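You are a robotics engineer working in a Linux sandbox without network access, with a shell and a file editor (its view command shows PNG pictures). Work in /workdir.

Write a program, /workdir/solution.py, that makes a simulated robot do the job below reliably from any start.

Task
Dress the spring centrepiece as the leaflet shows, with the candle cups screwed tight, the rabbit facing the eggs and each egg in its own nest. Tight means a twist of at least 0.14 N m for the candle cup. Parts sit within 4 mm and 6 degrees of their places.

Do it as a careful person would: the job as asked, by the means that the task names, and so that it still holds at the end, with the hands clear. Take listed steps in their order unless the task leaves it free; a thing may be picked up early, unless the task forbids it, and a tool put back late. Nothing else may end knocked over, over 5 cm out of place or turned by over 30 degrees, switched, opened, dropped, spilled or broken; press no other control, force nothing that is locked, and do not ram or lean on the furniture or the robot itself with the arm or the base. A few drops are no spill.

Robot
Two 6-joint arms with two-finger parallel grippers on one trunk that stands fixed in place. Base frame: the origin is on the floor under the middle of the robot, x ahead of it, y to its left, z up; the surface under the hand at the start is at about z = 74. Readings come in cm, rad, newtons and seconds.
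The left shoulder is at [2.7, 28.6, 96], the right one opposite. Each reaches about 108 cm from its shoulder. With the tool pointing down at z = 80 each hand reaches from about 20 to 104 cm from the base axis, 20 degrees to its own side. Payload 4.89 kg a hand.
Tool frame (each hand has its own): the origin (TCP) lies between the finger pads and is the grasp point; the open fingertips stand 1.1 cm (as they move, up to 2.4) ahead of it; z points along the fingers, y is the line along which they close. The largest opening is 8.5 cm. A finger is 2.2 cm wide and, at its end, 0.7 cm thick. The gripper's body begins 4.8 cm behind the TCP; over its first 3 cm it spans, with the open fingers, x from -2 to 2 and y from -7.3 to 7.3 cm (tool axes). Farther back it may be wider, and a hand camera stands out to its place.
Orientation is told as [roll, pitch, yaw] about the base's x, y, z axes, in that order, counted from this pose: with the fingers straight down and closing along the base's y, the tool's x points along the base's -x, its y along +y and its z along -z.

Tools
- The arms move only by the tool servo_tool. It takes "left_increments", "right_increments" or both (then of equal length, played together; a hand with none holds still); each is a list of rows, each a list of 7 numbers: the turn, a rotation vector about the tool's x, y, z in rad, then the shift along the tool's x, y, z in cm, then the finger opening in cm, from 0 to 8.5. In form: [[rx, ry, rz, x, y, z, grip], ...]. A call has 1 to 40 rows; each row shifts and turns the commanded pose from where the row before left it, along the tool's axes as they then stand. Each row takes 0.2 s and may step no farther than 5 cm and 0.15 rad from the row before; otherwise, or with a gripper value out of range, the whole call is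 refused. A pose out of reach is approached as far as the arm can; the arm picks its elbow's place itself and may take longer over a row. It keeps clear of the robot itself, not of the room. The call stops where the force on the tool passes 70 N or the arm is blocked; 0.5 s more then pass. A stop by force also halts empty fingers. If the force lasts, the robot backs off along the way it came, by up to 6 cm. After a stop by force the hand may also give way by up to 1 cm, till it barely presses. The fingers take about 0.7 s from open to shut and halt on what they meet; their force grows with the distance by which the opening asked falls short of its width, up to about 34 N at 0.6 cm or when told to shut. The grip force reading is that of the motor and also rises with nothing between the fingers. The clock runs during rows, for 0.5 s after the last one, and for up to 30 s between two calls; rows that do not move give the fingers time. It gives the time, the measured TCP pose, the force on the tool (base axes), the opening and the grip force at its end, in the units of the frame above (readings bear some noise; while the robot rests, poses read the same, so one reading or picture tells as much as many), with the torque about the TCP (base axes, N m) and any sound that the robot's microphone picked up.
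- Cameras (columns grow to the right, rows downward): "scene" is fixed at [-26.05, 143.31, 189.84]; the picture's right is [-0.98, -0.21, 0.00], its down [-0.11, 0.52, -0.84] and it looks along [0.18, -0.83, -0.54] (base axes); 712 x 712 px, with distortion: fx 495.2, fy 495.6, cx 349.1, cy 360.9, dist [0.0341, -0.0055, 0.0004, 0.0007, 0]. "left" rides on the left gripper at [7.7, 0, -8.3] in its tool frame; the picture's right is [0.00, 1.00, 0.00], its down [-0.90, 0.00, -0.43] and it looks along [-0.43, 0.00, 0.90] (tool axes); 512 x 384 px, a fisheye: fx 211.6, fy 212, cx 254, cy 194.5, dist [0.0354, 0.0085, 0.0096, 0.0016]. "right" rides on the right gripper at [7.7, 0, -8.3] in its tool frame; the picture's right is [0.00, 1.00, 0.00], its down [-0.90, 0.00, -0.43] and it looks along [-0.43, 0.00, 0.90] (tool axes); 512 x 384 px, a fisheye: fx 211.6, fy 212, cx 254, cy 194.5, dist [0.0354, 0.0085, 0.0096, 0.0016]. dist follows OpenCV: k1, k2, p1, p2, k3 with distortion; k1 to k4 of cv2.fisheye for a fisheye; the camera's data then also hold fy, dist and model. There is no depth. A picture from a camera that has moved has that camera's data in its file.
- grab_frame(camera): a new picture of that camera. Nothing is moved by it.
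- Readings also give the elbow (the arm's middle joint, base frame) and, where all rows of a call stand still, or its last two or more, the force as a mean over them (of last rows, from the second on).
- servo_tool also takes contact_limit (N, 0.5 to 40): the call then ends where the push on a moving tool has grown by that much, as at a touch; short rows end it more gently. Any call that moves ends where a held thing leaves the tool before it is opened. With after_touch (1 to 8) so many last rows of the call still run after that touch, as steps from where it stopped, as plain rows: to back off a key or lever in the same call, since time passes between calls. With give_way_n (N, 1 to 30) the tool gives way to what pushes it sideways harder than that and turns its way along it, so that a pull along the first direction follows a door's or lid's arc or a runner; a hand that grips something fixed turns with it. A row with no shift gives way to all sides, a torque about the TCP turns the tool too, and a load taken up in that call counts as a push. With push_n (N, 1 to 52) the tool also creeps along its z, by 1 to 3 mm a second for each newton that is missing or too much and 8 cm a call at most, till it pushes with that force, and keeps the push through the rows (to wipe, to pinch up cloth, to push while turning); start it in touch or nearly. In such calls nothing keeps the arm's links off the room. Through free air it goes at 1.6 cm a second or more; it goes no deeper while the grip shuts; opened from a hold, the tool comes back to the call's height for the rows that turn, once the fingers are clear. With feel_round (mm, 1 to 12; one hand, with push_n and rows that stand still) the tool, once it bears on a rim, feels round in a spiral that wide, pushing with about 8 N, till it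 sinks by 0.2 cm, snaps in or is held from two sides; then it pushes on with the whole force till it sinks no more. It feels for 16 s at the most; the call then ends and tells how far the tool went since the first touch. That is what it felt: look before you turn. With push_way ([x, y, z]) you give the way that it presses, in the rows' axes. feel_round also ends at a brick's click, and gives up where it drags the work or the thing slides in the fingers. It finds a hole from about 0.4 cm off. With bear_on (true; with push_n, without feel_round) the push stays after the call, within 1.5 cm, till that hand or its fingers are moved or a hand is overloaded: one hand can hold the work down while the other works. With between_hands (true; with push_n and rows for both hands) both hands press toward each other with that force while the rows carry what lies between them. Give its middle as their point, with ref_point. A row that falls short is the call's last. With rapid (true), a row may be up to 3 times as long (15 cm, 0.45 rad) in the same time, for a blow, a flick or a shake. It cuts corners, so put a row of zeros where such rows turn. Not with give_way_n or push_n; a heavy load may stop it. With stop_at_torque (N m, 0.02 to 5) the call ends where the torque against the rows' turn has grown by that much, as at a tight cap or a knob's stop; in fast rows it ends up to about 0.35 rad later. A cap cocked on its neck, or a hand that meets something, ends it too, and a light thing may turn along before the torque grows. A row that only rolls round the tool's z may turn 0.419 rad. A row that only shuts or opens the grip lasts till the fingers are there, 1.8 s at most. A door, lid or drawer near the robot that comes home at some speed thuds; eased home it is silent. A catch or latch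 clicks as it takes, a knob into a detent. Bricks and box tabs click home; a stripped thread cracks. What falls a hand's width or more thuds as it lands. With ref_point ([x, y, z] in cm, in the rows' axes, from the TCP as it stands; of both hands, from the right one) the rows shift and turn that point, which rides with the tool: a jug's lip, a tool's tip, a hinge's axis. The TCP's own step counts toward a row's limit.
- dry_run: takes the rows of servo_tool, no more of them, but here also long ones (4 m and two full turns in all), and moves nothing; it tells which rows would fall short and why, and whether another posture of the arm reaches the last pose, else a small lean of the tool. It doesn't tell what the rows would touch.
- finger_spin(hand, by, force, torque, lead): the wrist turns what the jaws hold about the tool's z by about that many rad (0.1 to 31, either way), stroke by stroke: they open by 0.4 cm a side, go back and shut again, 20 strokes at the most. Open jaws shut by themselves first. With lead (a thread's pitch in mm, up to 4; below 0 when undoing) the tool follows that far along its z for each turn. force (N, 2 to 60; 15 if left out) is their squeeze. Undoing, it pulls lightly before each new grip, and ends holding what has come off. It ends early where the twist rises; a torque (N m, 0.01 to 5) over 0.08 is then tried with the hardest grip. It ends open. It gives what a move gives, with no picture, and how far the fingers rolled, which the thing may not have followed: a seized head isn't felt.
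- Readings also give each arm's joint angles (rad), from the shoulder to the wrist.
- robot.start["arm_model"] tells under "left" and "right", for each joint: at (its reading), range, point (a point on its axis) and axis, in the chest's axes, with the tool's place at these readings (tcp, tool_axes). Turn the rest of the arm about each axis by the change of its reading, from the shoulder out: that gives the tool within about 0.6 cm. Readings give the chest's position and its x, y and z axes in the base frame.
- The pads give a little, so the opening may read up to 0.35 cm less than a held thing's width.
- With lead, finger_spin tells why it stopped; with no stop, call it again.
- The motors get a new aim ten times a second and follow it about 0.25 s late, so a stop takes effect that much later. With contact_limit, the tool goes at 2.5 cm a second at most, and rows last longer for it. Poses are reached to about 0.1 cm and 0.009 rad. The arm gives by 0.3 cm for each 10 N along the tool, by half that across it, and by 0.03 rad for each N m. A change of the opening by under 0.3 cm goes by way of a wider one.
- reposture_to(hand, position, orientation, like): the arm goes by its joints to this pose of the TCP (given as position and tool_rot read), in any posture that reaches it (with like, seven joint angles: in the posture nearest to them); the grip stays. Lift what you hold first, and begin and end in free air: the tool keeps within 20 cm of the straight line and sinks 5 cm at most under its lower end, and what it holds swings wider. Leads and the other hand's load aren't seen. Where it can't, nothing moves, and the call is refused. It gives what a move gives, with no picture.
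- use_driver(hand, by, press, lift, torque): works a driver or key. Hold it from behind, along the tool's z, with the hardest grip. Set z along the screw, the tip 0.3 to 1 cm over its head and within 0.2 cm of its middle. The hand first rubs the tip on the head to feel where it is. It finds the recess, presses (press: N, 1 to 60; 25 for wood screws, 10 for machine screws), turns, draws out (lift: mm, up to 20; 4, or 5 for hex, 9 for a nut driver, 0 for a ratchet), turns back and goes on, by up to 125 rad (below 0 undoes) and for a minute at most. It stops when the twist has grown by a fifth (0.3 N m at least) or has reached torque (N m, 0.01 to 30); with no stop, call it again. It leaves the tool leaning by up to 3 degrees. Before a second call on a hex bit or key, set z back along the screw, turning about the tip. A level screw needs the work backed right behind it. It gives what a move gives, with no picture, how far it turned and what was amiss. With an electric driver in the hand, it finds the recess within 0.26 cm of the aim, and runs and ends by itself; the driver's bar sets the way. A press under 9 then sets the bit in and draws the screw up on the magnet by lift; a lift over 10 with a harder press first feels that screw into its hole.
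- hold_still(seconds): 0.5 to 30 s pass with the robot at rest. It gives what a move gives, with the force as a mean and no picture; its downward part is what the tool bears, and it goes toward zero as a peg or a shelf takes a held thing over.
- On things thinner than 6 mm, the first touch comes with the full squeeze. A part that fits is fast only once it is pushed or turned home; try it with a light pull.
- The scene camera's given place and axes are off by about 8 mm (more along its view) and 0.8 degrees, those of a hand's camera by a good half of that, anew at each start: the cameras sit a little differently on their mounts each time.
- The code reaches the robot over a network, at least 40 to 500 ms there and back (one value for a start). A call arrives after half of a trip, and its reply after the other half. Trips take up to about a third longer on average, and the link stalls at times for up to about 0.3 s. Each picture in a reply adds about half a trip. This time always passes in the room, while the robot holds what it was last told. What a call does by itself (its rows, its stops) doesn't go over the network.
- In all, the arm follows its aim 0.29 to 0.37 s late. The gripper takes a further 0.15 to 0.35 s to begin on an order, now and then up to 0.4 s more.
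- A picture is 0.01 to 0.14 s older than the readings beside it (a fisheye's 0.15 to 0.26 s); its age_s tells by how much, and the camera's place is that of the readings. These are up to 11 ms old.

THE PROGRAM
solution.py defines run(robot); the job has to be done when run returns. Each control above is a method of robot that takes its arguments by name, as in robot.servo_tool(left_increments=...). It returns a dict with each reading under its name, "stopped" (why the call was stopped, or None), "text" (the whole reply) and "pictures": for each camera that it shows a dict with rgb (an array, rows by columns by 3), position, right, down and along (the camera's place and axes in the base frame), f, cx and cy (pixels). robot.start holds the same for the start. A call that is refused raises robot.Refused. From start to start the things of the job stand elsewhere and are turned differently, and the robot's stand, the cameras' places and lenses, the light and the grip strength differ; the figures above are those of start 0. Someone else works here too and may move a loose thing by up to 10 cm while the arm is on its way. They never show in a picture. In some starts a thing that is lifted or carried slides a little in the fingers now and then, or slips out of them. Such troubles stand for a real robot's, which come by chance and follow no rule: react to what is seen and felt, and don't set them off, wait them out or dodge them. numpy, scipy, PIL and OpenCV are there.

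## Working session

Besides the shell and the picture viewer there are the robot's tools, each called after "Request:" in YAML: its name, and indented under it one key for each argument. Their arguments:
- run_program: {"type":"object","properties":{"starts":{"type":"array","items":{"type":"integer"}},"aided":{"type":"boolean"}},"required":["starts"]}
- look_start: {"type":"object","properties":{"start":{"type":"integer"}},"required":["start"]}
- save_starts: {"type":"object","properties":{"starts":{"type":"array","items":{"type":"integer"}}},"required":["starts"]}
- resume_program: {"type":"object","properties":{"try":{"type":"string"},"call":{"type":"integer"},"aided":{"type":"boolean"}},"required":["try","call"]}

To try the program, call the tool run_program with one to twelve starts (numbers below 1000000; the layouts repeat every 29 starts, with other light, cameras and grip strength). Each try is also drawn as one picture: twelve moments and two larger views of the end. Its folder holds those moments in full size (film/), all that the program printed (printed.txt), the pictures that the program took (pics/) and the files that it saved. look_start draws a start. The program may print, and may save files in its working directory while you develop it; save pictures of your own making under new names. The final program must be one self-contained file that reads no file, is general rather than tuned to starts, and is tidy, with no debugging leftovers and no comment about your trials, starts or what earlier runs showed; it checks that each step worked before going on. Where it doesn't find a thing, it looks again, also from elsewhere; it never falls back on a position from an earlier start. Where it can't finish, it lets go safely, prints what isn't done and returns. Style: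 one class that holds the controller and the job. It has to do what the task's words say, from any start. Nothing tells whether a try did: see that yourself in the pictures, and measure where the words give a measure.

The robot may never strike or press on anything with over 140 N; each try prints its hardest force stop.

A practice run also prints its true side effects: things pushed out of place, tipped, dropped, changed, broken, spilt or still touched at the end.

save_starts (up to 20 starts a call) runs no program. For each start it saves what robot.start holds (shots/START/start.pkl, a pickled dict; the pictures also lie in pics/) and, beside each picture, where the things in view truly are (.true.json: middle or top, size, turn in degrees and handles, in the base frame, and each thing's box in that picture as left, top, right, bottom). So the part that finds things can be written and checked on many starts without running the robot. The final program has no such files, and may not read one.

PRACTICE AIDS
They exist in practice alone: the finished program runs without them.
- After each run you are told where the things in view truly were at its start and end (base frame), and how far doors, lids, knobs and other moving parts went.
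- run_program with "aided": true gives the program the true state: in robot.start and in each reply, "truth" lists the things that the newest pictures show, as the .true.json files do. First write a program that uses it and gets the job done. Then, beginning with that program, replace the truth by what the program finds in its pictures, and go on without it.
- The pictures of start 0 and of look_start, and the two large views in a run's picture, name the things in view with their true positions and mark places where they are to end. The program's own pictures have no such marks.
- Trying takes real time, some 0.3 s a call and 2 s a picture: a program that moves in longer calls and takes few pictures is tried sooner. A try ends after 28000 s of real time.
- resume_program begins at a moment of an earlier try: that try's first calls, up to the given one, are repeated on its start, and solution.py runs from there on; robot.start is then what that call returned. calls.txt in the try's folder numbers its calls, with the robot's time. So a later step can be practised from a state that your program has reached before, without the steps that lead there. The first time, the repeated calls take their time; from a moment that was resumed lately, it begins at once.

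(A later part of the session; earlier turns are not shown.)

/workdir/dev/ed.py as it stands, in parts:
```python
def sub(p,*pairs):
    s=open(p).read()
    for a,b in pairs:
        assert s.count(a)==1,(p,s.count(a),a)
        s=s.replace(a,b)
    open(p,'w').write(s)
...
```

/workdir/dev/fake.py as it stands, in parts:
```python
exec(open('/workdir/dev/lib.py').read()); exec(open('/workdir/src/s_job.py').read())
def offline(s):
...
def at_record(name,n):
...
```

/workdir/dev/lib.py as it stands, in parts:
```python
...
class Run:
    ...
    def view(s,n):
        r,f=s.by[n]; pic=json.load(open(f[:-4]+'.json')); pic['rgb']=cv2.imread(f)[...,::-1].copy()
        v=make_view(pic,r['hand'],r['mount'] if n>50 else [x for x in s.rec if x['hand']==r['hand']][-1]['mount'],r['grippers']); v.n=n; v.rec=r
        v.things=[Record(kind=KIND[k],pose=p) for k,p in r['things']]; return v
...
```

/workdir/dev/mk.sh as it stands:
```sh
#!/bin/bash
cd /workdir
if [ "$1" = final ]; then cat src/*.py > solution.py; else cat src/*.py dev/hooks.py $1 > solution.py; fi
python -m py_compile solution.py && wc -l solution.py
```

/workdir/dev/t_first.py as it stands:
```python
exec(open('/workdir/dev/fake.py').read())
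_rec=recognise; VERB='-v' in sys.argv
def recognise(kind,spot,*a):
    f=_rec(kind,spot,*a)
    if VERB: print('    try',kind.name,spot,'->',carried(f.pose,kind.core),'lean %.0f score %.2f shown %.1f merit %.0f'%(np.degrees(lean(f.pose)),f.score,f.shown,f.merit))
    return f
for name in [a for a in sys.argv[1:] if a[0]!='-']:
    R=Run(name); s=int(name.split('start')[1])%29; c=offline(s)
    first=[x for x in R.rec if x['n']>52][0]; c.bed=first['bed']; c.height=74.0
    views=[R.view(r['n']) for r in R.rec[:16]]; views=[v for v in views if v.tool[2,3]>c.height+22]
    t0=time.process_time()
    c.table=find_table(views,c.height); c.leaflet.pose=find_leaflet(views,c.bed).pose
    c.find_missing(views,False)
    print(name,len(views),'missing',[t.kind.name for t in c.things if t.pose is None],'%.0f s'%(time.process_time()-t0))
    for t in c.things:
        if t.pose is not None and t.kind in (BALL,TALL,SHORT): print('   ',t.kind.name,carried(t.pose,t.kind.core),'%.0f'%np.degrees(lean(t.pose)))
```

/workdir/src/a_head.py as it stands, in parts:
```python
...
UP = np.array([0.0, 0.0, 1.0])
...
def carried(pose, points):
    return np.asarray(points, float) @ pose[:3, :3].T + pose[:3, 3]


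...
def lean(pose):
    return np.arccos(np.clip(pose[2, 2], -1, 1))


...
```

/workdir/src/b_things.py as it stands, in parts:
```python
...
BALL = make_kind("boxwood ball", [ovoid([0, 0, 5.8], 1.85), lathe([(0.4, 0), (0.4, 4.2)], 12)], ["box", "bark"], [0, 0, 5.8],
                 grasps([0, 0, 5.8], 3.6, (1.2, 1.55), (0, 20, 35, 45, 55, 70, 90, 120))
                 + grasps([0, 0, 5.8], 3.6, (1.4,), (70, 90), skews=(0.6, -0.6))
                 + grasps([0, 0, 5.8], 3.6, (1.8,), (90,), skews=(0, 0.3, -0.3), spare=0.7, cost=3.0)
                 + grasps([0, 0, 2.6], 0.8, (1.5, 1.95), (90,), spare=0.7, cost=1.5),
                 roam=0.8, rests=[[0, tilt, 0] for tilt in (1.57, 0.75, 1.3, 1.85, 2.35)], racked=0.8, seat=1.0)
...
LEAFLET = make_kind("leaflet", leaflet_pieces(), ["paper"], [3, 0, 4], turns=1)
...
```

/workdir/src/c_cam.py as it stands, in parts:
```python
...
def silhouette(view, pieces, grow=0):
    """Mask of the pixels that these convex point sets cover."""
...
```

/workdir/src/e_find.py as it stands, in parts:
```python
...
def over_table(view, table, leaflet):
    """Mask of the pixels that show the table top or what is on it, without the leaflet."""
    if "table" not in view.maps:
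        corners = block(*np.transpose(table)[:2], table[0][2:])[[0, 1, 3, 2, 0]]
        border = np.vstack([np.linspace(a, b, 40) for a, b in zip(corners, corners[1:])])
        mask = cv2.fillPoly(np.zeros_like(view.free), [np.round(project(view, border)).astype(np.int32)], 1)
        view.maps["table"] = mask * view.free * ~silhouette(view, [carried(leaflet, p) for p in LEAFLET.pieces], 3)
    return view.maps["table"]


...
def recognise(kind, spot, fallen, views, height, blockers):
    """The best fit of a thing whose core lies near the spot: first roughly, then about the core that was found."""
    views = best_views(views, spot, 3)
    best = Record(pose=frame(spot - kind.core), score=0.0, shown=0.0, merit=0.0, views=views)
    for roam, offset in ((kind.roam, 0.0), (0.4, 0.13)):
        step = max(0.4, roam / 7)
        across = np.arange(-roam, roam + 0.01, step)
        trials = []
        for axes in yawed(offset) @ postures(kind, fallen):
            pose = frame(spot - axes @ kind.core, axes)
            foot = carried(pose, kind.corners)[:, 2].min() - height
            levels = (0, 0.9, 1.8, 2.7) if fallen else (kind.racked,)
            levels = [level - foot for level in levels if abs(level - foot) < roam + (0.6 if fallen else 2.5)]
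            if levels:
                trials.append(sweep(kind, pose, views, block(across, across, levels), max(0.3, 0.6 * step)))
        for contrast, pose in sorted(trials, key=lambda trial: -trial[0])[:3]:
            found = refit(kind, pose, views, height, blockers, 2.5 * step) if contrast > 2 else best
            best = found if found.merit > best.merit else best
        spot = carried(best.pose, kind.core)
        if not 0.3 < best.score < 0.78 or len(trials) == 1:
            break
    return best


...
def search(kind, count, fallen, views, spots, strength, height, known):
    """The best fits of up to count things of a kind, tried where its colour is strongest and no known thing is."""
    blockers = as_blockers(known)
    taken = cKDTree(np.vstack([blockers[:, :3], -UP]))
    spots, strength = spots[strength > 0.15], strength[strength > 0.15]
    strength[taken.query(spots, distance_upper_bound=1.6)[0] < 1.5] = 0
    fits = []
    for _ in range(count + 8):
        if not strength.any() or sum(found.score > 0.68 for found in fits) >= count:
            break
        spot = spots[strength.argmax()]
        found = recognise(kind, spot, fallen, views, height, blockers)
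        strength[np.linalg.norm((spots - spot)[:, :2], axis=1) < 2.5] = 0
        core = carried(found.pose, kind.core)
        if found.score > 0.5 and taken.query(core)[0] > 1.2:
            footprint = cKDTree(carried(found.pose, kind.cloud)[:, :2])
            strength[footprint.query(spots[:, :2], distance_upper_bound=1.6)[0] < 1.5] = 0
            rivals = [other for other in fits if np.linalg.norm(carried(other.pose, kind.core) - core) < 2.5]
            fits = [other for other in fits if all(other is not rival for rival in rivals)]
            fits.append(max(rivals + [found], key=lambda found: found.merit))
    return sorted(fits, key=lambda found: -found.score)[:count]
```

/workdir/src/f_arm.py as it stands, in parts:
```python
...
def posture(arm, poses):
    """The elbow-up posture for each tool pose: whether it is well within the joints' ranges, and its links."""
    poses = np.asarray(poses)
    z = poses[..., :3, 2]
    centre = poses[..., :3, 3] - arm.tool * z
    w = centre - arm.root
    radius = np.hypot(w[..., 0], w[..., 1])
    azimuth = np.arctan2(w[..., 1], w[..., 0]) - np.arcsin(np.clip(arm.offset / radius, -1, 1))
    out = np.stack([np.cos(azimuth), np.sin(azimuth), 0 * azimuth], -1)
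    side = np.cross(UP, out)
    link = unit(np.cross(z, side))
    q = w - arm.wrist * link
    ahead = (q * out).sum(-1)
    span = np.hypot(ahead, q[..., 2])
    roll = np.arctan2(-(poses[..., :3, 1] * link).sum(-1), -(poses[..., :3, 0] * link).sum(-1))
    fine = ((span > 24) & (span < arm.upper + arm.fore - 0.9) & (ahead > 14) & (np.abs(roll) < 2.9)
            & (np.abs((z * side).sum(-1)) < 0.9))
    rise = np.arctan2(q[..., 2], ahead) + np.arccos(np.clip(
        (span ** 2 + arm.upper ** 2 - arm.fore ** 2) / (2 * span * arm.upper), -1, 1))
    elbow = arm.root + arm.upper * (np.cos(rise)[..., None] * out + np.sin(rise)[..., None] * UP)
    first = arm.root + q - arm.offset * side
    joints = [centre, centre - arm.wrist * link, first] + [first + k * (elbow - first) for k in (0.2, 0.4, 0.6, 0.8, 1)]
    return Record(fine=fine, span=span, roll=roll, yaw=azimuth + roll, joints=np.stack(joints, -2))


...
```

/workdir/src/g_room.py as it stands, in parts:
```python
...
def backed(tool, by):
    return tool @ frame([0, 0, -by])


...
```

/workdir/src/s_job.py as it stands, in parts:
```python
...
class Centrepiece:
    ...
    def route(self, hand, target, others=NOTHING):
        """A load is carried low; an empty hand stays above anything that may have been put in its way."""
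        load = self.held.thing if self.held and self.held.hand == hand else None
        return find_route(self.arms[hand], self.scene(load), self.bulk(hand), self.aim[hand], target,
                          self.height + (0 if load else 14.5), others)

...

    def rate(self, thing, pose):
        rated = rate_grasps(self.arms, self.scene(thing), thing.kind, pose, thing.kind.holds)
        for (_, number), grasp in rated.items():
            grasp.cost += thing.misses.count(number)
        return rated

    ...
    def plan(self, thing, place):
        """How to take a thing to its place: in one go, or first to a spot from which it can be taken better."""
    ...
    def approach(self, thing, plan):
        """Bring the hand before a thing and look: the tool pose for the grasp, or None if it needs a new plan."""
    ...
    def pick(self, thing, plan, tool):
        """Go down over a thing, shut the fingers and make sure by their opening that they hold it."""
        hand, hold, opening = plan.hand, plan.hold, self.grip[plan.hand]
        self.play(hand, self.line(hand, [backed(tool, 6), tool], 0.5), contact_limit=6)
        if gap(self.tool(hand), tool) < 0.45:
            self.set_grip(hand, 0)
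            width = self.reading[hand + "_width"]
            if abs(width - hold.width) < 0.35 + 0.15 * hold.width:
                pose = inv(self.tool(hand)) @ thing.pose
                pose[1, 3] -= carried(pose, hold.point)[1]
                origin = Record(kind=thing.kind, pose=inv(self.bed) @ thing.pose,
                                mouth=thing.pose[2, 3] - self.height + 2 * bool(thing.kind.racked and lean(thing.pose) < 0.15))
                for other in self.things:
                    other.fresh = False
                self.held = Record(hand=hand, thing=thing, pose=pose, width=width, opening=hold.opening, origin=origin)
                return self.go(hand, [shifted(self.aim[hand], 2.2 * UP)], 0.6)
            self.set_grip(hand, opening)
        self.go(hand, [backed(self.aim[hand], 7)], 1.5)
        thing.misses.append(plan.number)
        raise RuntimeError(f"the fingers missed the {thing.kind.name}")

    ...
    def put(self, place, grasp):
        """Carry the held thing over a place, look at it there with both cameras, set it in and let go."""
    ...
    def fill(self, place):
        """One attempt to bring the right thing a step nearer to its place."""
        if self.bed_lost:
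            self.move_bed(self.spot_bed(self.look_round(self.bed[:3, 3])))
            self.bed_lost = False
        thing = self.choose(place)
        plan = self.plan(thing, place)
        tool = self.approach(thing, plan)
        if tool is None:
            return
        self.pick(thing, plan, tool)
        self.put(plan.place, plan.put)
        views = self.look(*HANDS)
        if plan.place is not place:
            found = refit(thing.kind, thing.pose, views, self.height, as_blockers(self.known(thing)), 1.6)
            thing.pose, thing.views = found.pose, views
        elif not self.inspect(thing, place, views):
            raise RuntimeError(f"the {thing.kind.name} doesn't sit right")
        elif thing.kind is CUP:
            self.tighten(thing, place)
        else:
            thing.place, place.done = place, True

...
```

View /workdir/dev/a.png

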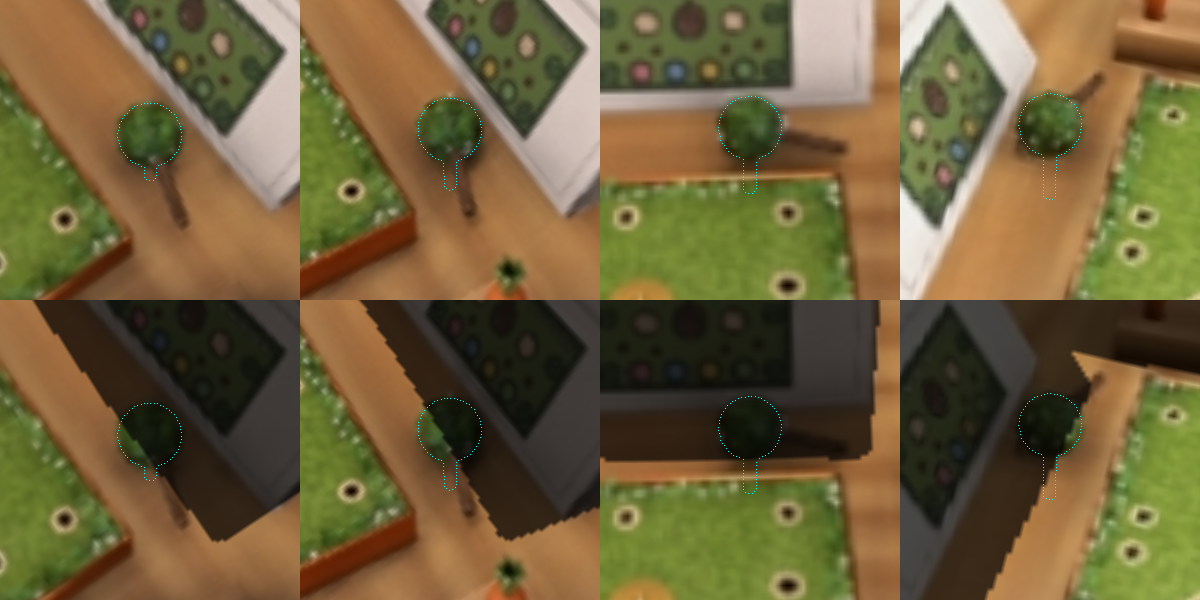

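```bash
cd /workdir; cat dev/ed.py; python - <<'E'
exec(open('dev/ed.py').read())
sub('src/e_find.py',
('''        view.maps["table"] = mask * view.free * ~silhouette(view, [carried(leaflet, p) for p in LEAFLET.pieces], 3)
''','''        slices = [np.clip(piece, [-99, y, 0], [99, y + 4, 99]) for piece in LEAFLET.pieces for y in np.arange(-21, 21, 4)]
        view.maps["table"] = mask * view.free * ~silhouette(view, [carried(leaflet, piece) for piece in slices], 2)
'''),
('''        for contrast, pose in sorted(trials, key=lambda trial: -trial[0])[:3]:
''','''        trials.sort(key=lambda trial: -trial[0])
        for contrast, pose in trials[:3] + [trial for trial in trials[3:] if lean(trial[1]) < 0.15][:1]:
'''),
('''    for _ in range(count + 8):
        if not strength.any() or sum(found.score > 0.68 for found in fits) >= count:
''','''    for tries in range(count + 9):
        if not strength.any() or sum(found.score > 0.68 for found in fits) >= count and tries > count:
'''),
('''        core = carried(found.pose, kind.core)
        if found.score > 0.5 and taken.query(core)[0] > 1.2:
            footprint = cKDTree(carried(found.pose, kind.cloud)[:, :2])
''','''        core, cloud = carried(found.pose, kind.core), carried(found.pose, kind.cloud)
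        if found.score > 0.5 and found.shown > 0.7 and np.mean(taken.query(cloud)[0] < 0.6) < 0.45:
            footprint = cKDTree(cloud[:, :2])
'''),
('''    taken = cKDTree(np.vstack([blockers[:, :3], -UP]))
''','''    taken = cKDTree(np.vstack([blockers[:, :3], -UP] + [carried(thing.pose, thing.kind.core) for thing in known]))
'''))
sub('src/f_arm.py',
('''            & (np.abs((z * side).sum(-1)) < 0.9))
''','''            & (np.abs((z * side).sum(-1)) < 0.9) & (np.hypot(w[..., 0], centre[..., 1] + arm.root[1]) > 31))
'''),
('''whether it is well within the joints' ranges, and its links."""''','''whether it suits the joints and the other shoulder, and its links."""'''))
sub('src/s_job.py',
('''        for (_, number), grasp in rated.items():
            grasp.cost += thing.misses.count(number)
''','''        for key, grasp in rated.items():
            grasp.cost += sum(0.8 * (miss == key) + 0.3 * (miss[0] == key[0]) for miss in thing.misses)
'''),
('''    def rate(self, thing, pose):
''','''    def rate(self, thing, pose):
        """The grasps for a thing at this pose; a hand and a hold that have gone wrong with it cost more."""
'''),
('''        thing.misses.append(plan.number)
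''',''),
('''        tool = self.approach(thing, plan)
        if tool is None:
            return
        self.pick(thing, plan, tool)
        self.put(plan.place, plan.put)
''','''        try:
            tool = self.approach(thing, plan)
            if tool is None:
                return
            self.pick(thing, plan, tool)
            self.put(plan.place, plan.put)
        except (RuntimeError, self.robot.Refused):
            thing.misses.append((plan.hand, plan.number))
            raise
'''))
E
python dev/t_first.py 016_start7 016_start2 016_start9 016_start12 016_start0 > /tmp/o1 & python dev/t_first.py 016_start5 016_start6 016_start8 015_start1 015_start3 > /tmp/o2; wait; cat /tmp/o1 /tmp/o2 | awk '/start/{printf "\n%s\n",$0;next}{printf "%s;",$0}' | sed 's/  */ /g; s/boxwood //g'
```

```text
def sub(p,*pairs):
    s=open(p).read()
    for a,b in pairs:
        assert s.count(a)==1,(p,s.count(a),a)
        s=s.replace(a,b)
    open(p,'w').write(s)
def span(p,start,end,new):
    s=open(p).read(); assert s.count(start)==1,start; i=s.index(start); j=s.index(end,i+1); open(p,'w').write(s[:i]+new+s[j:])

016_start7 8 missing [] 32 s
 ball [ 96.68 -39.26 75.51] 92; ball [ 79. -41.43 75.7 ] 110; ball [ 64.28 -36.67 80.6 ] 0; ball [ 59.21 -54.8 75.67] 93; tall candle [82.51 18.65 79.25] 0; short candle [84.14 4.45 77.5 ] 0;
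016_start2 8 missing [] 34 s
 ball [ 75.6 -20.51 75.75] 89; ball [ 75.52 -46.18 75.78] 90; ball [ 44.23 -42.73 75.77] 88; ball [ 56.2 -38.52 80.6 ] 0; tall candle [79.33 32.68 79.25] 0; short candle [55.99 33.2 77.5 ] 0;
016_start9 8 missing [] 28 s
 ball [ 42.65 -22.26 75.69] 89; ball [ 82.48 -45.82 75.86] 90; ball [ 53.21 -45.85 75.69] 88; ball [ 50.59 -38.32 75.69] 87; tall candle [54.51 41.71 79.25] 0; short candle [74.85 25.08 77.5 ] 0;
016_start12 8 missing [] 33 s
 ball [ 92.69 -36.41 75.48] 91; ball [84.88 -4.54 75.79] 91; ball [ 84.59 -29.5 75.65] 136; ball [ 61.02 -42.61 75.72] 87; tall candle [70.58 42.22 79.25] 0; short candle [85.63 39.46 77.5 ] 0;
016_start0 8 missing [] 32 s
 ball [ 99.66 -49.79 75.82] 87; ball [ 69.01 -52.12 75.66] 91; ball [ 60.58 -35.04 75.75] 88; ball [ 78.5 -47.01 75.79] 103; tall candle [103.97 14.4 79.25] 0; short candle [57.75 26.7 77.5 ] 0;
016_start5 8 missing [] 33 s
 ball [ 94.03 -42.19 75.59] 88; ball [ 72.36 -48.92 75.67] 89; ball [ 64.1 -56.77 75.6 ] 90; ball [ 65.76 -46.39 75.68] 89; tall candle [75.39 35.23 79.25] 0; short candle [62.95 30.05 77.5 ] 0;
016_start6 8 missing [] 35 s
 ball [ 73.53 -52.35 75.8 ] 86; ball [ 91.03 -45.44 75.9 ] 87; ball [ 84.67 -46.39 75.68] 90; ball [ 58.39 -24.28 75.89] 87; tall candle [85.96 35.7 79.25] 0; short candle [64.31 11.88 77.5 ] 0;
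016_start8 8 missing [] 29 s
 ball [ 81.03 -40.44 75.68] 92; ball [ 63.72 -43.45 75.72] 85; ball [ 81.82 -26.62 76.38] 85; ball [ 59.81 -36.24 75.82] 81; tall candle [60.73 37.76 79.25] 0; short candle [48.46 16.47 77.5 ] 0;
015_start1 8 missing [] 33 s
 ball [ 81.94 -27.16 75.62] 91; ball [ 66.93 -39.01 75.69] 88; ball [ 74.55 -18.3 75.75] 87; ball [ 42.22 -20.85 75.78] 89; tall candle [59.87 51.5 79.25] 0; short candle [48.86 42.96 77.5 ] 0;
015_start3 8 missing [] 32 s
 ball [ 87.77 -50.35 75.77] 86; ball [ 64.62 -54.45 75.78] 87; ball [ 57.38 -59.66 75.71] 88; ball [ 71.35 -53.65 75.85] 104; tall candle [75.28 25.89 79.25] 0; short candle [56.26 0.55 77.5 ] 0;
```

```bash
cd /workdir; cat > dev/t_r.py <<'E'
exec(open('/workdir/dev/fake.py').read())
for name,n,xy in (('016_start9',316,(48.1,-20.26)),('016_start2',360,(48.92,-46.06))):
    c=at_record(name,n)
    t=min([t for t in c.things if t.kind is BALL and t.pose is not None],key=lambda t:np.linalg.norm(t.pose[:2,3]-xy))
    place=[p for p in c.places if p.kind is BALL][2]
    for k in range(4):
        p=c.plan(t,place); c.grip[p.hand]=5.5
        print(name,p.hand,p.number,'%.1f'%p.cost,p.place is place,p.pick.tool[:3,3],p.pick.tool[:3,2],c.route(p.hand,backed(p.pick.tool,7)) is not None)
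        t.misses.append((p.hand,p.number))
E
python dev/t_r.py; dev/mk.sh
```

```text
016_start9 left 12 4.3 True [ 42.28 -22.4   76.83] [ 0.31  0.11 -0.94] True
016_start9 left 32 6.0 True [ 42.1  -22.11  76.97] [ 0.4  -0.11 -0.91] True
016_start9 left 31 7.0 True [ 42.1  -22.11  76.97] [ 0.4  -0.11 -0.91] True
016_start9 right 13 5.3 False [ 42.66 -22.26  76.9 ] [-0.01 -0.   -1.  ] True
016_start2 right 27 6.3 True [ 44.04 -42.14  77.17] [ 0.1  -0.37 -0.92] True
016_start2 left 27 6.5 True [ 44.04 -42.14  77.17] [ 0.1  -0.37 -0.92] True
016_start2 right 32 7.6 True [ 44.05 -42.2   77.03] [ 0.1  -0.37 -0.92] True
016_start2 left 32 7.7 True [ 44.05 -42.2   77.03] [ 0.1  -0.37 -0.92] True
1683 solution.py
```

Request:
run_program:
  starts: [13,14,15,16,17,18,19,20]

```text
start 13: the program ran to its end; ended at 1252 s after 526 calls; force stops 0; side effects: none; picture: runs/017_start13/film.png
truly, at the start (base frame, cm): moss bed middle [72.3, -8.0, 76.0], turned -94.0 degrees; picket fence middle [72.2, 22.5, 78.7], turned -103.0 degrees; picket fence middle [77.6, 21.3, 78.7], turned -103.0 degrees; picket fence middle [82.9, 20.1, 78.7], turned -103.0 degrees; wooden carrot middle [64.5, -31.0, 78.5], turned -90.0 degrees; boxwood ball middle [54.4, -19.4, 75.8], turned 58.0 degrees; wooden carrot middle [69.7, -31.0, 78.5], turned -90.0 degrees; boxwood ball middle [69.8, -43.9, 75.8], turned 7.0 degrees; wooden carrot middle [74.9, -31.0, 78.5], turned -90.0 degrees; boxwood ball middle [73.0, -41.0, 77.2], turned 30.0 degrees; wooden carrot middle [80.1, -31.0, 78.5], turned -90.0 degrees; boxwood ball middle [84.7, -46.2, 75.8], turned -90.0 degrees; wooden egg middle [53.1, -29.9, 76.4], turned 149.0 degrees; wooden egg middle [87.7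, -36.8, 76.4], turned -177.0 degrees; wooden egg middle [57.3, -36.1, 76.4], turned -81.0 degrees; wooden egg middle [63.2, -48.5, 76.4], turned 10.0 degrees
truly, at the end (base frame, cm): moss bed middle [72.2, -8.1, 76.0], turned -95.0 degrees; picket fence middle [79.2, -19.6, 78.9], turned -95.0 degrees; picket fence middle [80.1, -8.7, 78.9], turned 85.0 degrees; picket fence middle [80.9, 2.3, 78.9], turned 85.0 degrees; wooden carrot middle [71.3, 4.3, 78.7], turned -95.0 degrees; boxwood ball middle [66.8, 7.3, 78.8], turned 126.0 degrees; wooden carrot middle [70.0, -1.6, 78.7], turned -95.0 degrees; boxwood ball middle [77.1, 6.6, 78.8], turned 160.0 degrees; wooden carrot middle [69.0, -14.0, 78.7], turned -94.0 degrees; boxwood ball middle [64.5, -22.4, 78.8], turned -180.0 degrees; wooden carrot middle [69.3, -20.0, 78.7], turned -80.0 degrees; boxwood ball middle [74.4, -23.4, 78.8], turned 55.0 degrees; wooden egg middle [66.5, 1.8, 78.1], turned -126.0 degrees; wooden egg middle [65.9, -4.4, 78.1], turned -151.0 degrees; wooden egg middle [65.3, -10.5, 78.1], turned -71.0 degrees; wooden egg middle [64.9, -16.9, 78.1], turned 110.0 degrees
Trouble: the boxwood ball doesn't sit right.
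The centrepiece is dressed.
[526 1252] cpu 158 mem 488

start 14: the program ran to its end; ended at 1582 s after 663 calls; force stops 0; side effects: none; picture: runs/017_start14/film.png
truly, at the start (base frame, cm): moss bed middle [68.2, -17.2, 76.0], turned -94.0 degrees; picket fence middle [65.3, 15.0, 78.7], turned -90.0 degrees; picket fence middle [70.8, 15.0, 78.7], turned -90.0 degrees; picket fence middle [76.3, 15.0, 78.7], turned -90.0 degrees; wooden carrot middle [59.5, -41.0, 78.5], turned -90.0 degrees; boxwood ball middle [65.2, -57.6, 75.8], turned -117.0 degrees; wooden carrot middle [64.7, -41.0, 78.5], turned -90.0 degrees; boxwood ball middle [44.7, -51.6, 75.8], turned -127.0 degrees; wooden carrot middle [69.9, -41.0, 78.5], turned -90.0 degrees; boxwood ball middle [55.4, -59.0, 75.8], turned 155.0 degrees; wooden carrot middle [75.1, -41.0, 78.5], turned -90.0 degrees; boxwood ball middle [52.4, -44.3, 75.7], turned -134.0 degrees; wooden egg middle [45.3, -33.8, 76.4], turned 55.0 degrees; wooden egg middle [48.1, -27.3, 76.4], turned -37.0 degrees; wooden egg middle [79.4, -55.7, 76.4], turned -161.0 degrees; wooden egg middle [52.3, -35.4, 76.4], turned -28.0 degrees
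truly, at the end (base frame, cm): moss bed middle [68.2, -17.1, 76.0], turned -94.0 degrees; picket fence middle [75.3, -28.6, 78.9], turned -94.0 degrees; picket fence middle [76.2, -17.6, 78.9], turned -94.0 degrees; picket fence middle [76.8, -6.6, 78.9], turned -94.0 degrees; wooden carrot middle [67.0, -4.7, 78.7], turned -79.0 degrees; boxwood ball middle [70.7, -32.2, 78.8], turned 117.0 degrees; wooden carrot middle [65.9, -10.7, 78.7], turned -79.0 degrees; boxwood ball middle [62.7, -1.8, 78.8], turned -50.0 degrees; wooden carrot middle [65.1, -23.1, 78.7], turned -79.0 degrees; boxwood ball middle [72.9, -2.4, 78.8], turned 116.0 degrees; wooden carrot middle [65.4, -29.1, 78.7], turned -63.0 degrees; boxwood ball middle [60.6, -31.6, 78.8], turned 134.0 degrees; wooden egg middle [62.3, -7.4, 78.1], turned 157.0 degrees; wooden egg middle [61.8, -13.5, 78.1], turned -11.0 degrees; wooden egg middle [61.6, -19.8, 78.1], turned -149.0 degrees; wooden egg middle [61.0, -26.1, 78.1], turned 72.0 degrees
Trouble: the fingers missed the candle cup.
Trouble: the boxwood ball didn't go into its place.
Trouble: the boxwood ball didn't go into its place.
Trouble: the boxwood ball didn't go into its place.
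The centrepiece is dressed.
[663 1582] cpu 197 mem 537

start 15: the program ran to its end; ended at 1231 s after 464 calls; force stops 0; side effects: none; picture: runs/017_start15/film.png
truly, at the start (base frame, cm): moss bed middle [69.2, -8.4, 76.0], turned -88.0 degrees; picket fence middle [67.4, 19.4, 78.7], turned -78.0 degrees; picket fence middle [72.8, 20.6, 78.7], turned -78.0 degrees; picket fence middle [78.2, 21.7, 78.7], turned -78.0 degrees; wooden carrot middle [59.5, -31.0, 78.5], turned -90.0 degrees; boxwood ball middle [52.3, -23.1, 75.8], turned 65.0 degrees; wooden carrot middle [64.7, -31.0, 78.5], turned -90.0 degrees; boxwood ball middle [57.0, -47.0, 75.8], turned 49.0 degrees; wooden carrot middle [69.9, -31.0, 78.5], turned -90.0 degrees; boxwood ball middle [80.5, -44.0, 75.8], turned -71.0 degrees; wooden carrot middle [75.1, -31.0, 78.5], turned -90.0 degrees; boxwood ball middle [50.7, -34.9, 75.8], turned -148.0 degrees; wooden egg middle [65.0, -52.4, 76.4], turned -93.0 degrees; wooden egg middle [50.8, -14.8, 76.4], turned -26.0 degrees; wooden egg middle [55.0, -55.9, 76.4], turned -40.0 degrees; wooden egg middle [50.2, -6.8, 76.4], turned 141.0 degrees
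truly, at the end (base frame, cm): moss bed middle [69.1, -8.3, 76.0], turned -88.0 degrees; picket fence middle [77.4, -19.1, 78.9], turned -89.0 degrees; picket fence middle [77.0, -8.1, 78.9], turned -88.0 degrees; picket fence middle [76.8, 2.9, 78.9], turned -88.0 degrees; wooden carrot middle [66.8, 3.8, 78.7], turned -89.0 degrees; boxwood ball middle [73.0, -23.1, 78.8], turned 62.0 degrees; wooden carrot middle [66.2, -2.2, 78.7], turned -88.0 degrees; boxwood ball middle [72.2, 6.6, 78.8], turned 121.0 degrees; wooden carrot middle [66.6, -14.7, 78.7], turned -88.0 degrees; boxwood ball middle [62.9, -23.4, 78.8], turned -179.0 degrees; wooden carrot middle [67.5, -20.6, 78.7], turned -73.0 degrees; boxwood ball middle [62.3, 6.4, 78.8], turned 122.0 degrees; wooden egg middle [62.3, 0.9, 78.1], turned 29.0 degrees; wooden egg middle [62.4, -5.5, 78.1], turned -10.0 degrees; wooden egg middle [62.5, -11.5, 78.1], turned -7.0 degrees; wooden egg middle [62.9, -18.0, 78.1], turned -157.0 degrees
The centrepiece is dressed.
[464 1231] cpu 144 mem 506

start 16: the program ran to its end; ended at 1197 s after 478 calls; force stops 0; side effects: none; picture: runs/017_start16/film.png
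truly, at the start (base frame, cm): moss bed middle [61.9, 3.1, 76.0], turned -91.0 degrees; picket fence middle [59.8, 30.5, 78.7], turned -94.0 degrees; picket fence middle [65.2, 30.1, 78.7], turned -94.0 degrees; picket fence middle [70.7, 29.8, 78.7], turned -94.0 degrees; wooden carrot middle [55.4, -20.5, 78.5], turned -92.0 degrees; boxwood ball middle [42.7, -22.0, 75.8], turned -176.0 degrees; wooden carrot middle [60.6, -20.6, 78.5], turned -92.0 degrees; boxwood ball middle [50.7, -42.6, 75.8], turned -127.0 degrees; wooden carrot middle [65.8, -20.8, 78.5], turned -92.0 degrees; boxwood ball middle [85.3, -24.3, 75.8], turned -44.0 degrees; wooden carrot middle [71.0, -20.9, 78.5], turned -92.0 degrees; boxwood ball middle [75.1, -35.9, 75.8], turned 162.0 degrees; wooden egg middle [63.4, -42.7, 76.4], turned 88.0 degrees; wooden egg middle [43.9, -4.9, 76.4], turned 141.0 degrees; wooden egg middle [62.3, -33.4, 76.4], turned -34.0 degrees; wooden egg middle [47.7, -30.3, 76.4], turned 85.0 degrees
truly, at the end (base frame, cm): moss bed middle [61.9, 3.1, 76.0], turned -91.0 degrees; picket fence middle [69.5, -8.1, 78.9], turned 89.0 degrees; picket fence middle [69.8, 2.9, 78.9], turned 89.0 degrees; picket fence middle [70.0, 14.0, 78.9], turned 89.0 degrees; wooden carrot middle [60.1, 15.3, 78.7], turned -107.0 degrees; boxwood ball middle [65.6, 17.7, 78.8], turned 112.0 degrees; wooden carrot middle [59.2, 9.4, 78.7], turned -107.0 degrees; boxwood ball middle [55.6, 18.1, 78.8], turned -8.0 degrees; wooden carrot middle [58.9, -3.0, 78.7], turned -93.0 degrees; boxwood ball middle [65.2, -12.0, 78.8], turned 59.0 degrees; wooden carrot middle [59.6, -9.1, 78.7], turned -78.0 degrees; boxwood ball middle [54.9, -11.6, 78.8], turned 104.0 degrees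; wooden egg middle [55.5, 12.6, 78.1], turned -168.0 degrees; wooden egg middle [55.4, 6.4, 78.1], turned 139.0 degrees; wooden egg middle [55.2, 0.2, 78.1], turned -36.0 degrees; wooden egg middle [55.1, -6.1, 78.1], turned 174.0 degrees
Trouble: the tall candle slipped out of the fingers.
The centrepiece is dressed.
[478 1197] cpu 157 mem 497

start 17: the program ran to its end; ended at 1571 s after 635 calls; force stops 0; side effects: none; picture: runs/017_start17/film.png
truly, at the start (base frame, cm): moss bed middle [65.3, -17.5, 76.0], turned -88.0 degrees; picket fence middle [59.8, 11.0, 78.7], turned -90.0 degrees; picket fence middle [65.3, 11.0, 78.7], turned -90.0 degrees; picket fence middle [70.8, 11.0, 78.7], turned -90.0 degrees; wooden carrot middle [54.5, -41.0, 78.5], turned -90.0 degrees; boxwood ball middle [52.7, -63.5, 75.8], turned 166.0 degrees; wooden carrot middle [59.7, -41.0, 78.5], turned -90.0 degrees; boxwood ball middle [42.4, -32.3, 75.8], turned 168.0 degrees; wooden carrot middle [64.9, -41.0, 78.5], turned -90.0 degrees; boxwood ball middle [86.9, -44.4, 75.8], turned 119.0 degrees; wooden carrot middle [70.1, -41.0, 78.5], turned -90.0 degrees; boxwood ball middle [63.8, -57.1, 75.8], turned 66.0 degrees; wooden egg middle [70.5, -57.0, 76.4], turned 33.0 degrees; wooden egg middle [56.8, -54.8, 76.4], turned 141.0 degrees; wooden egg middle [41.8, -41.6, 76.4], turned 98.0 degrees; wooden egg middle [48.9, -24.4, 76.4], turned 43.0 degrees
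truly, at the end (base frame, cm): moss bed middle [65.3, -17.5, 76.0], turned -88.0 degrees; picket fence middle [73.6, -28.2, 78.9], turned 92.0 degrees; picket fence middle [73.2, -17.3, 78.9], turned -88.0 degrees; picket fence middle [72.7, -6.3, 78.9], turned -88.0 degrees; wooden carrot middle [62.8, -5.4, 78.7], turned -73.0 degrees; boxwood ball middle [69.4, -32.3, 78.8], turned 50.0 degrees; wooden carrot middle [62.2, -11.4, 78.7], turned -73.0 degrees; boxwood ball middle [68.3, -2.4, 78.8], turned 123.0 degrees; wooden carrot middle [62.8, -23.9, 78.7], turned -73.0 degrees; boxwood ball middle [59.2, -32.6, 78.8], turned 126.0 degrees; wooden carrot middle [63.8, -29.8, 78.7], turned -58.0 degrees; boxwood ball middle [57.8, -2.9, 78.8], turned 47.0 degrees; wooden egg middle [58.3, -8.4, 78.1], turned 156.0 degrees; wooden egg middle [58.6, -14.7, 78.1], turned 173.0 degrees; wooden egg middle [58.8, -21.1, 78.1], turned -151.0 degrees; wooden egg middle [59.2, -27.2, 78.1], turned -44.0 degrees
Trouble: the boxwood ball doesn't sit right.
Trouble: the boxwood ball didn't go into its place.
Trouble: the boxwood ball doesn't sit right.
The centrepiece is dressed.
[635 1571] cpu 176 mem 546

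start 18: the program ran to its end; ended at 1434 s after 527 calls; force stops 0; side effects: none; picture: runs/017_start18/film.png
truly, at the start (base frame, cm): moss bed middle [60.8, -2.0, 76.0], turned -90.0 degrees; picket fence middle [65.0, 27.1, 78.7], turned -88.0 degrees; picket fence middle [70.5, 27.2, 78.7], turned -88.0 degrees; picket fence middle [76.0, 27.4, 78.7], turned -88.0 degrees; wooden carrot middle [54.0, -25.8, 78.5], turned -87.0 degrees; boxwood ball middle [42.5, -36.1, 75.8], turned -7.0 degrees; wooden carrot middle [59.2, -25.5, 78.5], turned -87.0 degrees; boxwood ball middle [44.8, -45.5, 75.8], turned -68.0 degrees; wooden carrot middle [64.4, -25.3, 78.5], turned -87.0 degrees; boxwood ball middle [69.4, -41.3, 75.8], turned -144.0 degrees; wooden carrot middle [69.6, -25.0, 78.5], turned -87.0 degrees; boxwood ball middle [56.9, -46.8, 75.8], turned 91.0 degrees; wooden egg middle [45.0, -11.1, 76.4], turned -100.0 degrees; wooden egg middle [44.4, 1.6, 76.4], turned -9.0 degrees; wooden egg middle [47.4, -25.5, 76.4], turned 127.0 degrees; wooden egg middle [74.7, -13.2, 76.4], turned -33.0 degrees
truly, at the end (base frame, cm): moss bed middle [60.7, -2.0, 76.0], turned -90.0 degrees; picket fence middle [68.6, -13.0, 78.9], turned -90.0 degrees; picket fence middle [68.6, -2.0, 78.9], turned -90.0 degrees; picket fence middle [68.6, 8.9, 78.9], turned -90.0 degrees; wooden carrot middle [58.7, 10.2, 78.7], turned -86.0 degrees; boxwood ball middle [64.2, -16.9, 78.8], turned 60.0 degrees; wooden carrot middle [57.9, 4.3, 78.7], turned -86.0 degrees; boxwood ball middle [54.1, -17.0, 78.8], turned -163.0 degrees; wooden carrot middle [57.9, -8.2, 78.7], turned -86.0 degrees; boxwood ball middle [54.0, 12.7, 78.8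], turned -10.0 degrees; wooden carrot middle [58.7, -14.2, 78.7], turned -71.0 degrees; boxwood ball middle [64.2, 12.9, 78.8], turned 120.0 degrees; wooden egg middle [54.1, 7.3, 78.1], turned -42.0 degrees; wooden egg middle [54.2, 1.2, 78.1], turned 20.0 degrees; wooden egg middle [54.1, -4.9, 78.1], turned 128.0 degrees; wooden egg middle [54.2, -11.6, 78.1], turned 44.0 degrees
Trouble: the fingers missed the boxwood ball.
The centrepiece is dressed.
[527 1434] cpu 160 mem 521

start 19: the program ran to its end; ended at 1224 s after 516 calls; force stops 0; side effects: none; picture: runs/017_start19/film.png
truly, at the start (base frame, cm): moss bed middle [77.1, -11.1, 76.0], turned -90.0 degrees; picket fence middle [77.2, 17.8, 78.7], turned -88.0 degrees; picket fence middle [82.7, 18.1, 78.7], turned -88.0 degrees; picket fence middle [88.2, 18.3, 78.7], turned -88.0 degrees; wooden carrot middle [71.0, -35.7, 78.5], turned -83.0 degrees; boxwood ball middle [66.2, -57.0, 75.8], turned 16.0 degrees; wooden carrot middle [76.1, -35.0, 78.5], turned -83.0 degrees; boxwood ball middle [98.0, -39.6, 75.8], turned 29.0 degrees; wooden carrot middle [81.3, -34.4, 78.5], turned -83.0 degrees; boxwood ball middle [68.0, -46.8, 75.8], turned -74.0 degrees; wooden carrot middle [86.4, -33.7, 78.5], turned -83.0 degrees; boxwood ball middle [81.1, -53.2, 75.8], turned -53.0 degrees; wooden egg middle [58.6, -42.8, 76.4], turned 172.0 degrees; wooden egg middle [61.2, -28.7, 76.4], turned 119.0 degrees; wooden egg middle [63.5, -35.4, 76.4], turned 99.0 degrees; wooden egg middle [60.8, -5.4, 76.4], turned 146.0 degrees
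truly, at the end (base frame, cm): moss bed middle [77.1, -11.2, 76.0], turned -90.0 degrees; picket fence middle [84.9, -22.3, 78.9], turned -91.0 degrees; picket fence middle [85.1, -0.2, 78.9], turned -90.0 degrees; picket fence middle [84.9, -11.2, 78.9], turned -90.0 degrees; wooden carrot middle [75.2, 1.1, 78.7], turned -82.0 degrees; boxwood ball middle [80.7, -26.2, 78.8], turned 60.0 degrees; wooden carrot middle [74.4, -4.9, 78.7], turned -82.0 degrees; boxwood ball middle [70.4, -26.0, 78.8], turned 178.0 degrees; wooden carrot middle [74.2, -17.4, 78.7], turned -82.0 degrees; boxwood ball middle [70.6, 3.8, 78.8], turned -136.0 degrees; wooden carrot middle [75.0, -23.4, 78.7], turned -67.0 degrees; boxwood ball middle [80.6, 3.7, 78.8], turned 121.0 degrees; wooden egg middle [70.4, -1.7, 78.1], turned -83.0 degrees; wooden egg middle [70.7, -8.1, 78.1], turned 149.0 degrees; wooden egg middle [70.3, -14.1, 78.1], turned 100.0 degrees; wooden egg middle [70.6, -20.4, 78.1], turned -138.0 degrees
The centrepiece is dressed.
[516 1224] cpu 151 mem 492

start 20: the program ran to its end; ended at 1376 s after 529 calls; force stops 0; side effects: none; picture: runs/017_start20/film.png
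truly, at the start (base frame, cm): moss bed middle [67.2, -7.7, 76.0], turned -90.0 degrees; picket fence middle [73.0, 20.8, 78.7], turned -89.0 degrees; picket fence middle [78.5, 20.9, 78.7], turned -89.0 degrees; picket fence middle [84.0, 21.0, 78.7], turned -89.0 degrees; wooden carrot middle [64.5, -31.0, 78.5], turned -90.0 degrees; boxwood ball middle [74.9, -46.3, 75.8], turned 26.0 degrees; wooden carrot middle [69.7, -31.0, 78.5], turned -90.0 degrees; boxwood ball middle [89.2, -36.8, 75.8], turned 128.0 degrees; wooden carrot middle [74.9, -31.0, 78.5], turned -90.0 degrees; boxwood ball middle [68.3, -43.5, 75.8], turned 91.0 degrees; wooden carrot middle [80.1, -31.0, 78.5], turned -90.0 degrees; boxwood ball middle [54.3, -32.2, 75.8], turned 100.0 degrees; wooden egg middle [54.3, -45.8, 76.4], turned 155.0 degrees; wooden egg middle [52.1, -7.3, 76.4], turned -38.0 degrees; wooden egg middle [65.7, -48.8, 76.4], turned -141.0 degrees; wooden egg middle [83.1, -24.3, 76.4], turned -114.0 degrees
truly, at the end (base frame, cm): moss bed middle [67.2, -7.7, 76.0], turned -90.0 degrees; picket fence middle [75.1, -18.7, 78.9], turned -90.0 degrees; picket fence middle [75.2, -7.7, 78.9], turned -90.0 degrees; picket fence middle [75.1, 3.3, 78.9], turned -90.0 degrees; wooden carrot middle [65.3, 4.6, 78.7], turned -90.0 degrees; boxwood ball middle [70.7, -22.5, 78.8], turned 38.0 degrees; wooden carrot middle [64.5, -1.3, 78.7], turned -91.0 degrees; boxwood ball middle [60.6, -22.5, 78.8], turned 40.0 degrees; wooden carrot middle [64.4, -13.9, 78.7], turned -90.0 degrees; boxwood ball middle [60.7, 7.3, 78.8], turned 151.0 degrees; wooden carrot middle [65.1, -19.8, 78.7], turned -75.0 degrees; boxwood ball middle [70.7, 7.2, 78.8], turned 123.0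 degrees; wooden egg middle [60.8, 1.6, 78.1], turned -101.0 degrees; wooden egg middle [60.6, -4.6, 78.1], turned -38.0 degrees; wooden egg middle [60.7, -10.7, 78.1], turned -127.0 degrees; wooden egg middle [60.8, -16.9, 78.1], turned -23.0 degrees
Trouble: the fingers missed the candle cup.
The centrepiece is dressed.
[529 1376] cpu 198 mem 499
```

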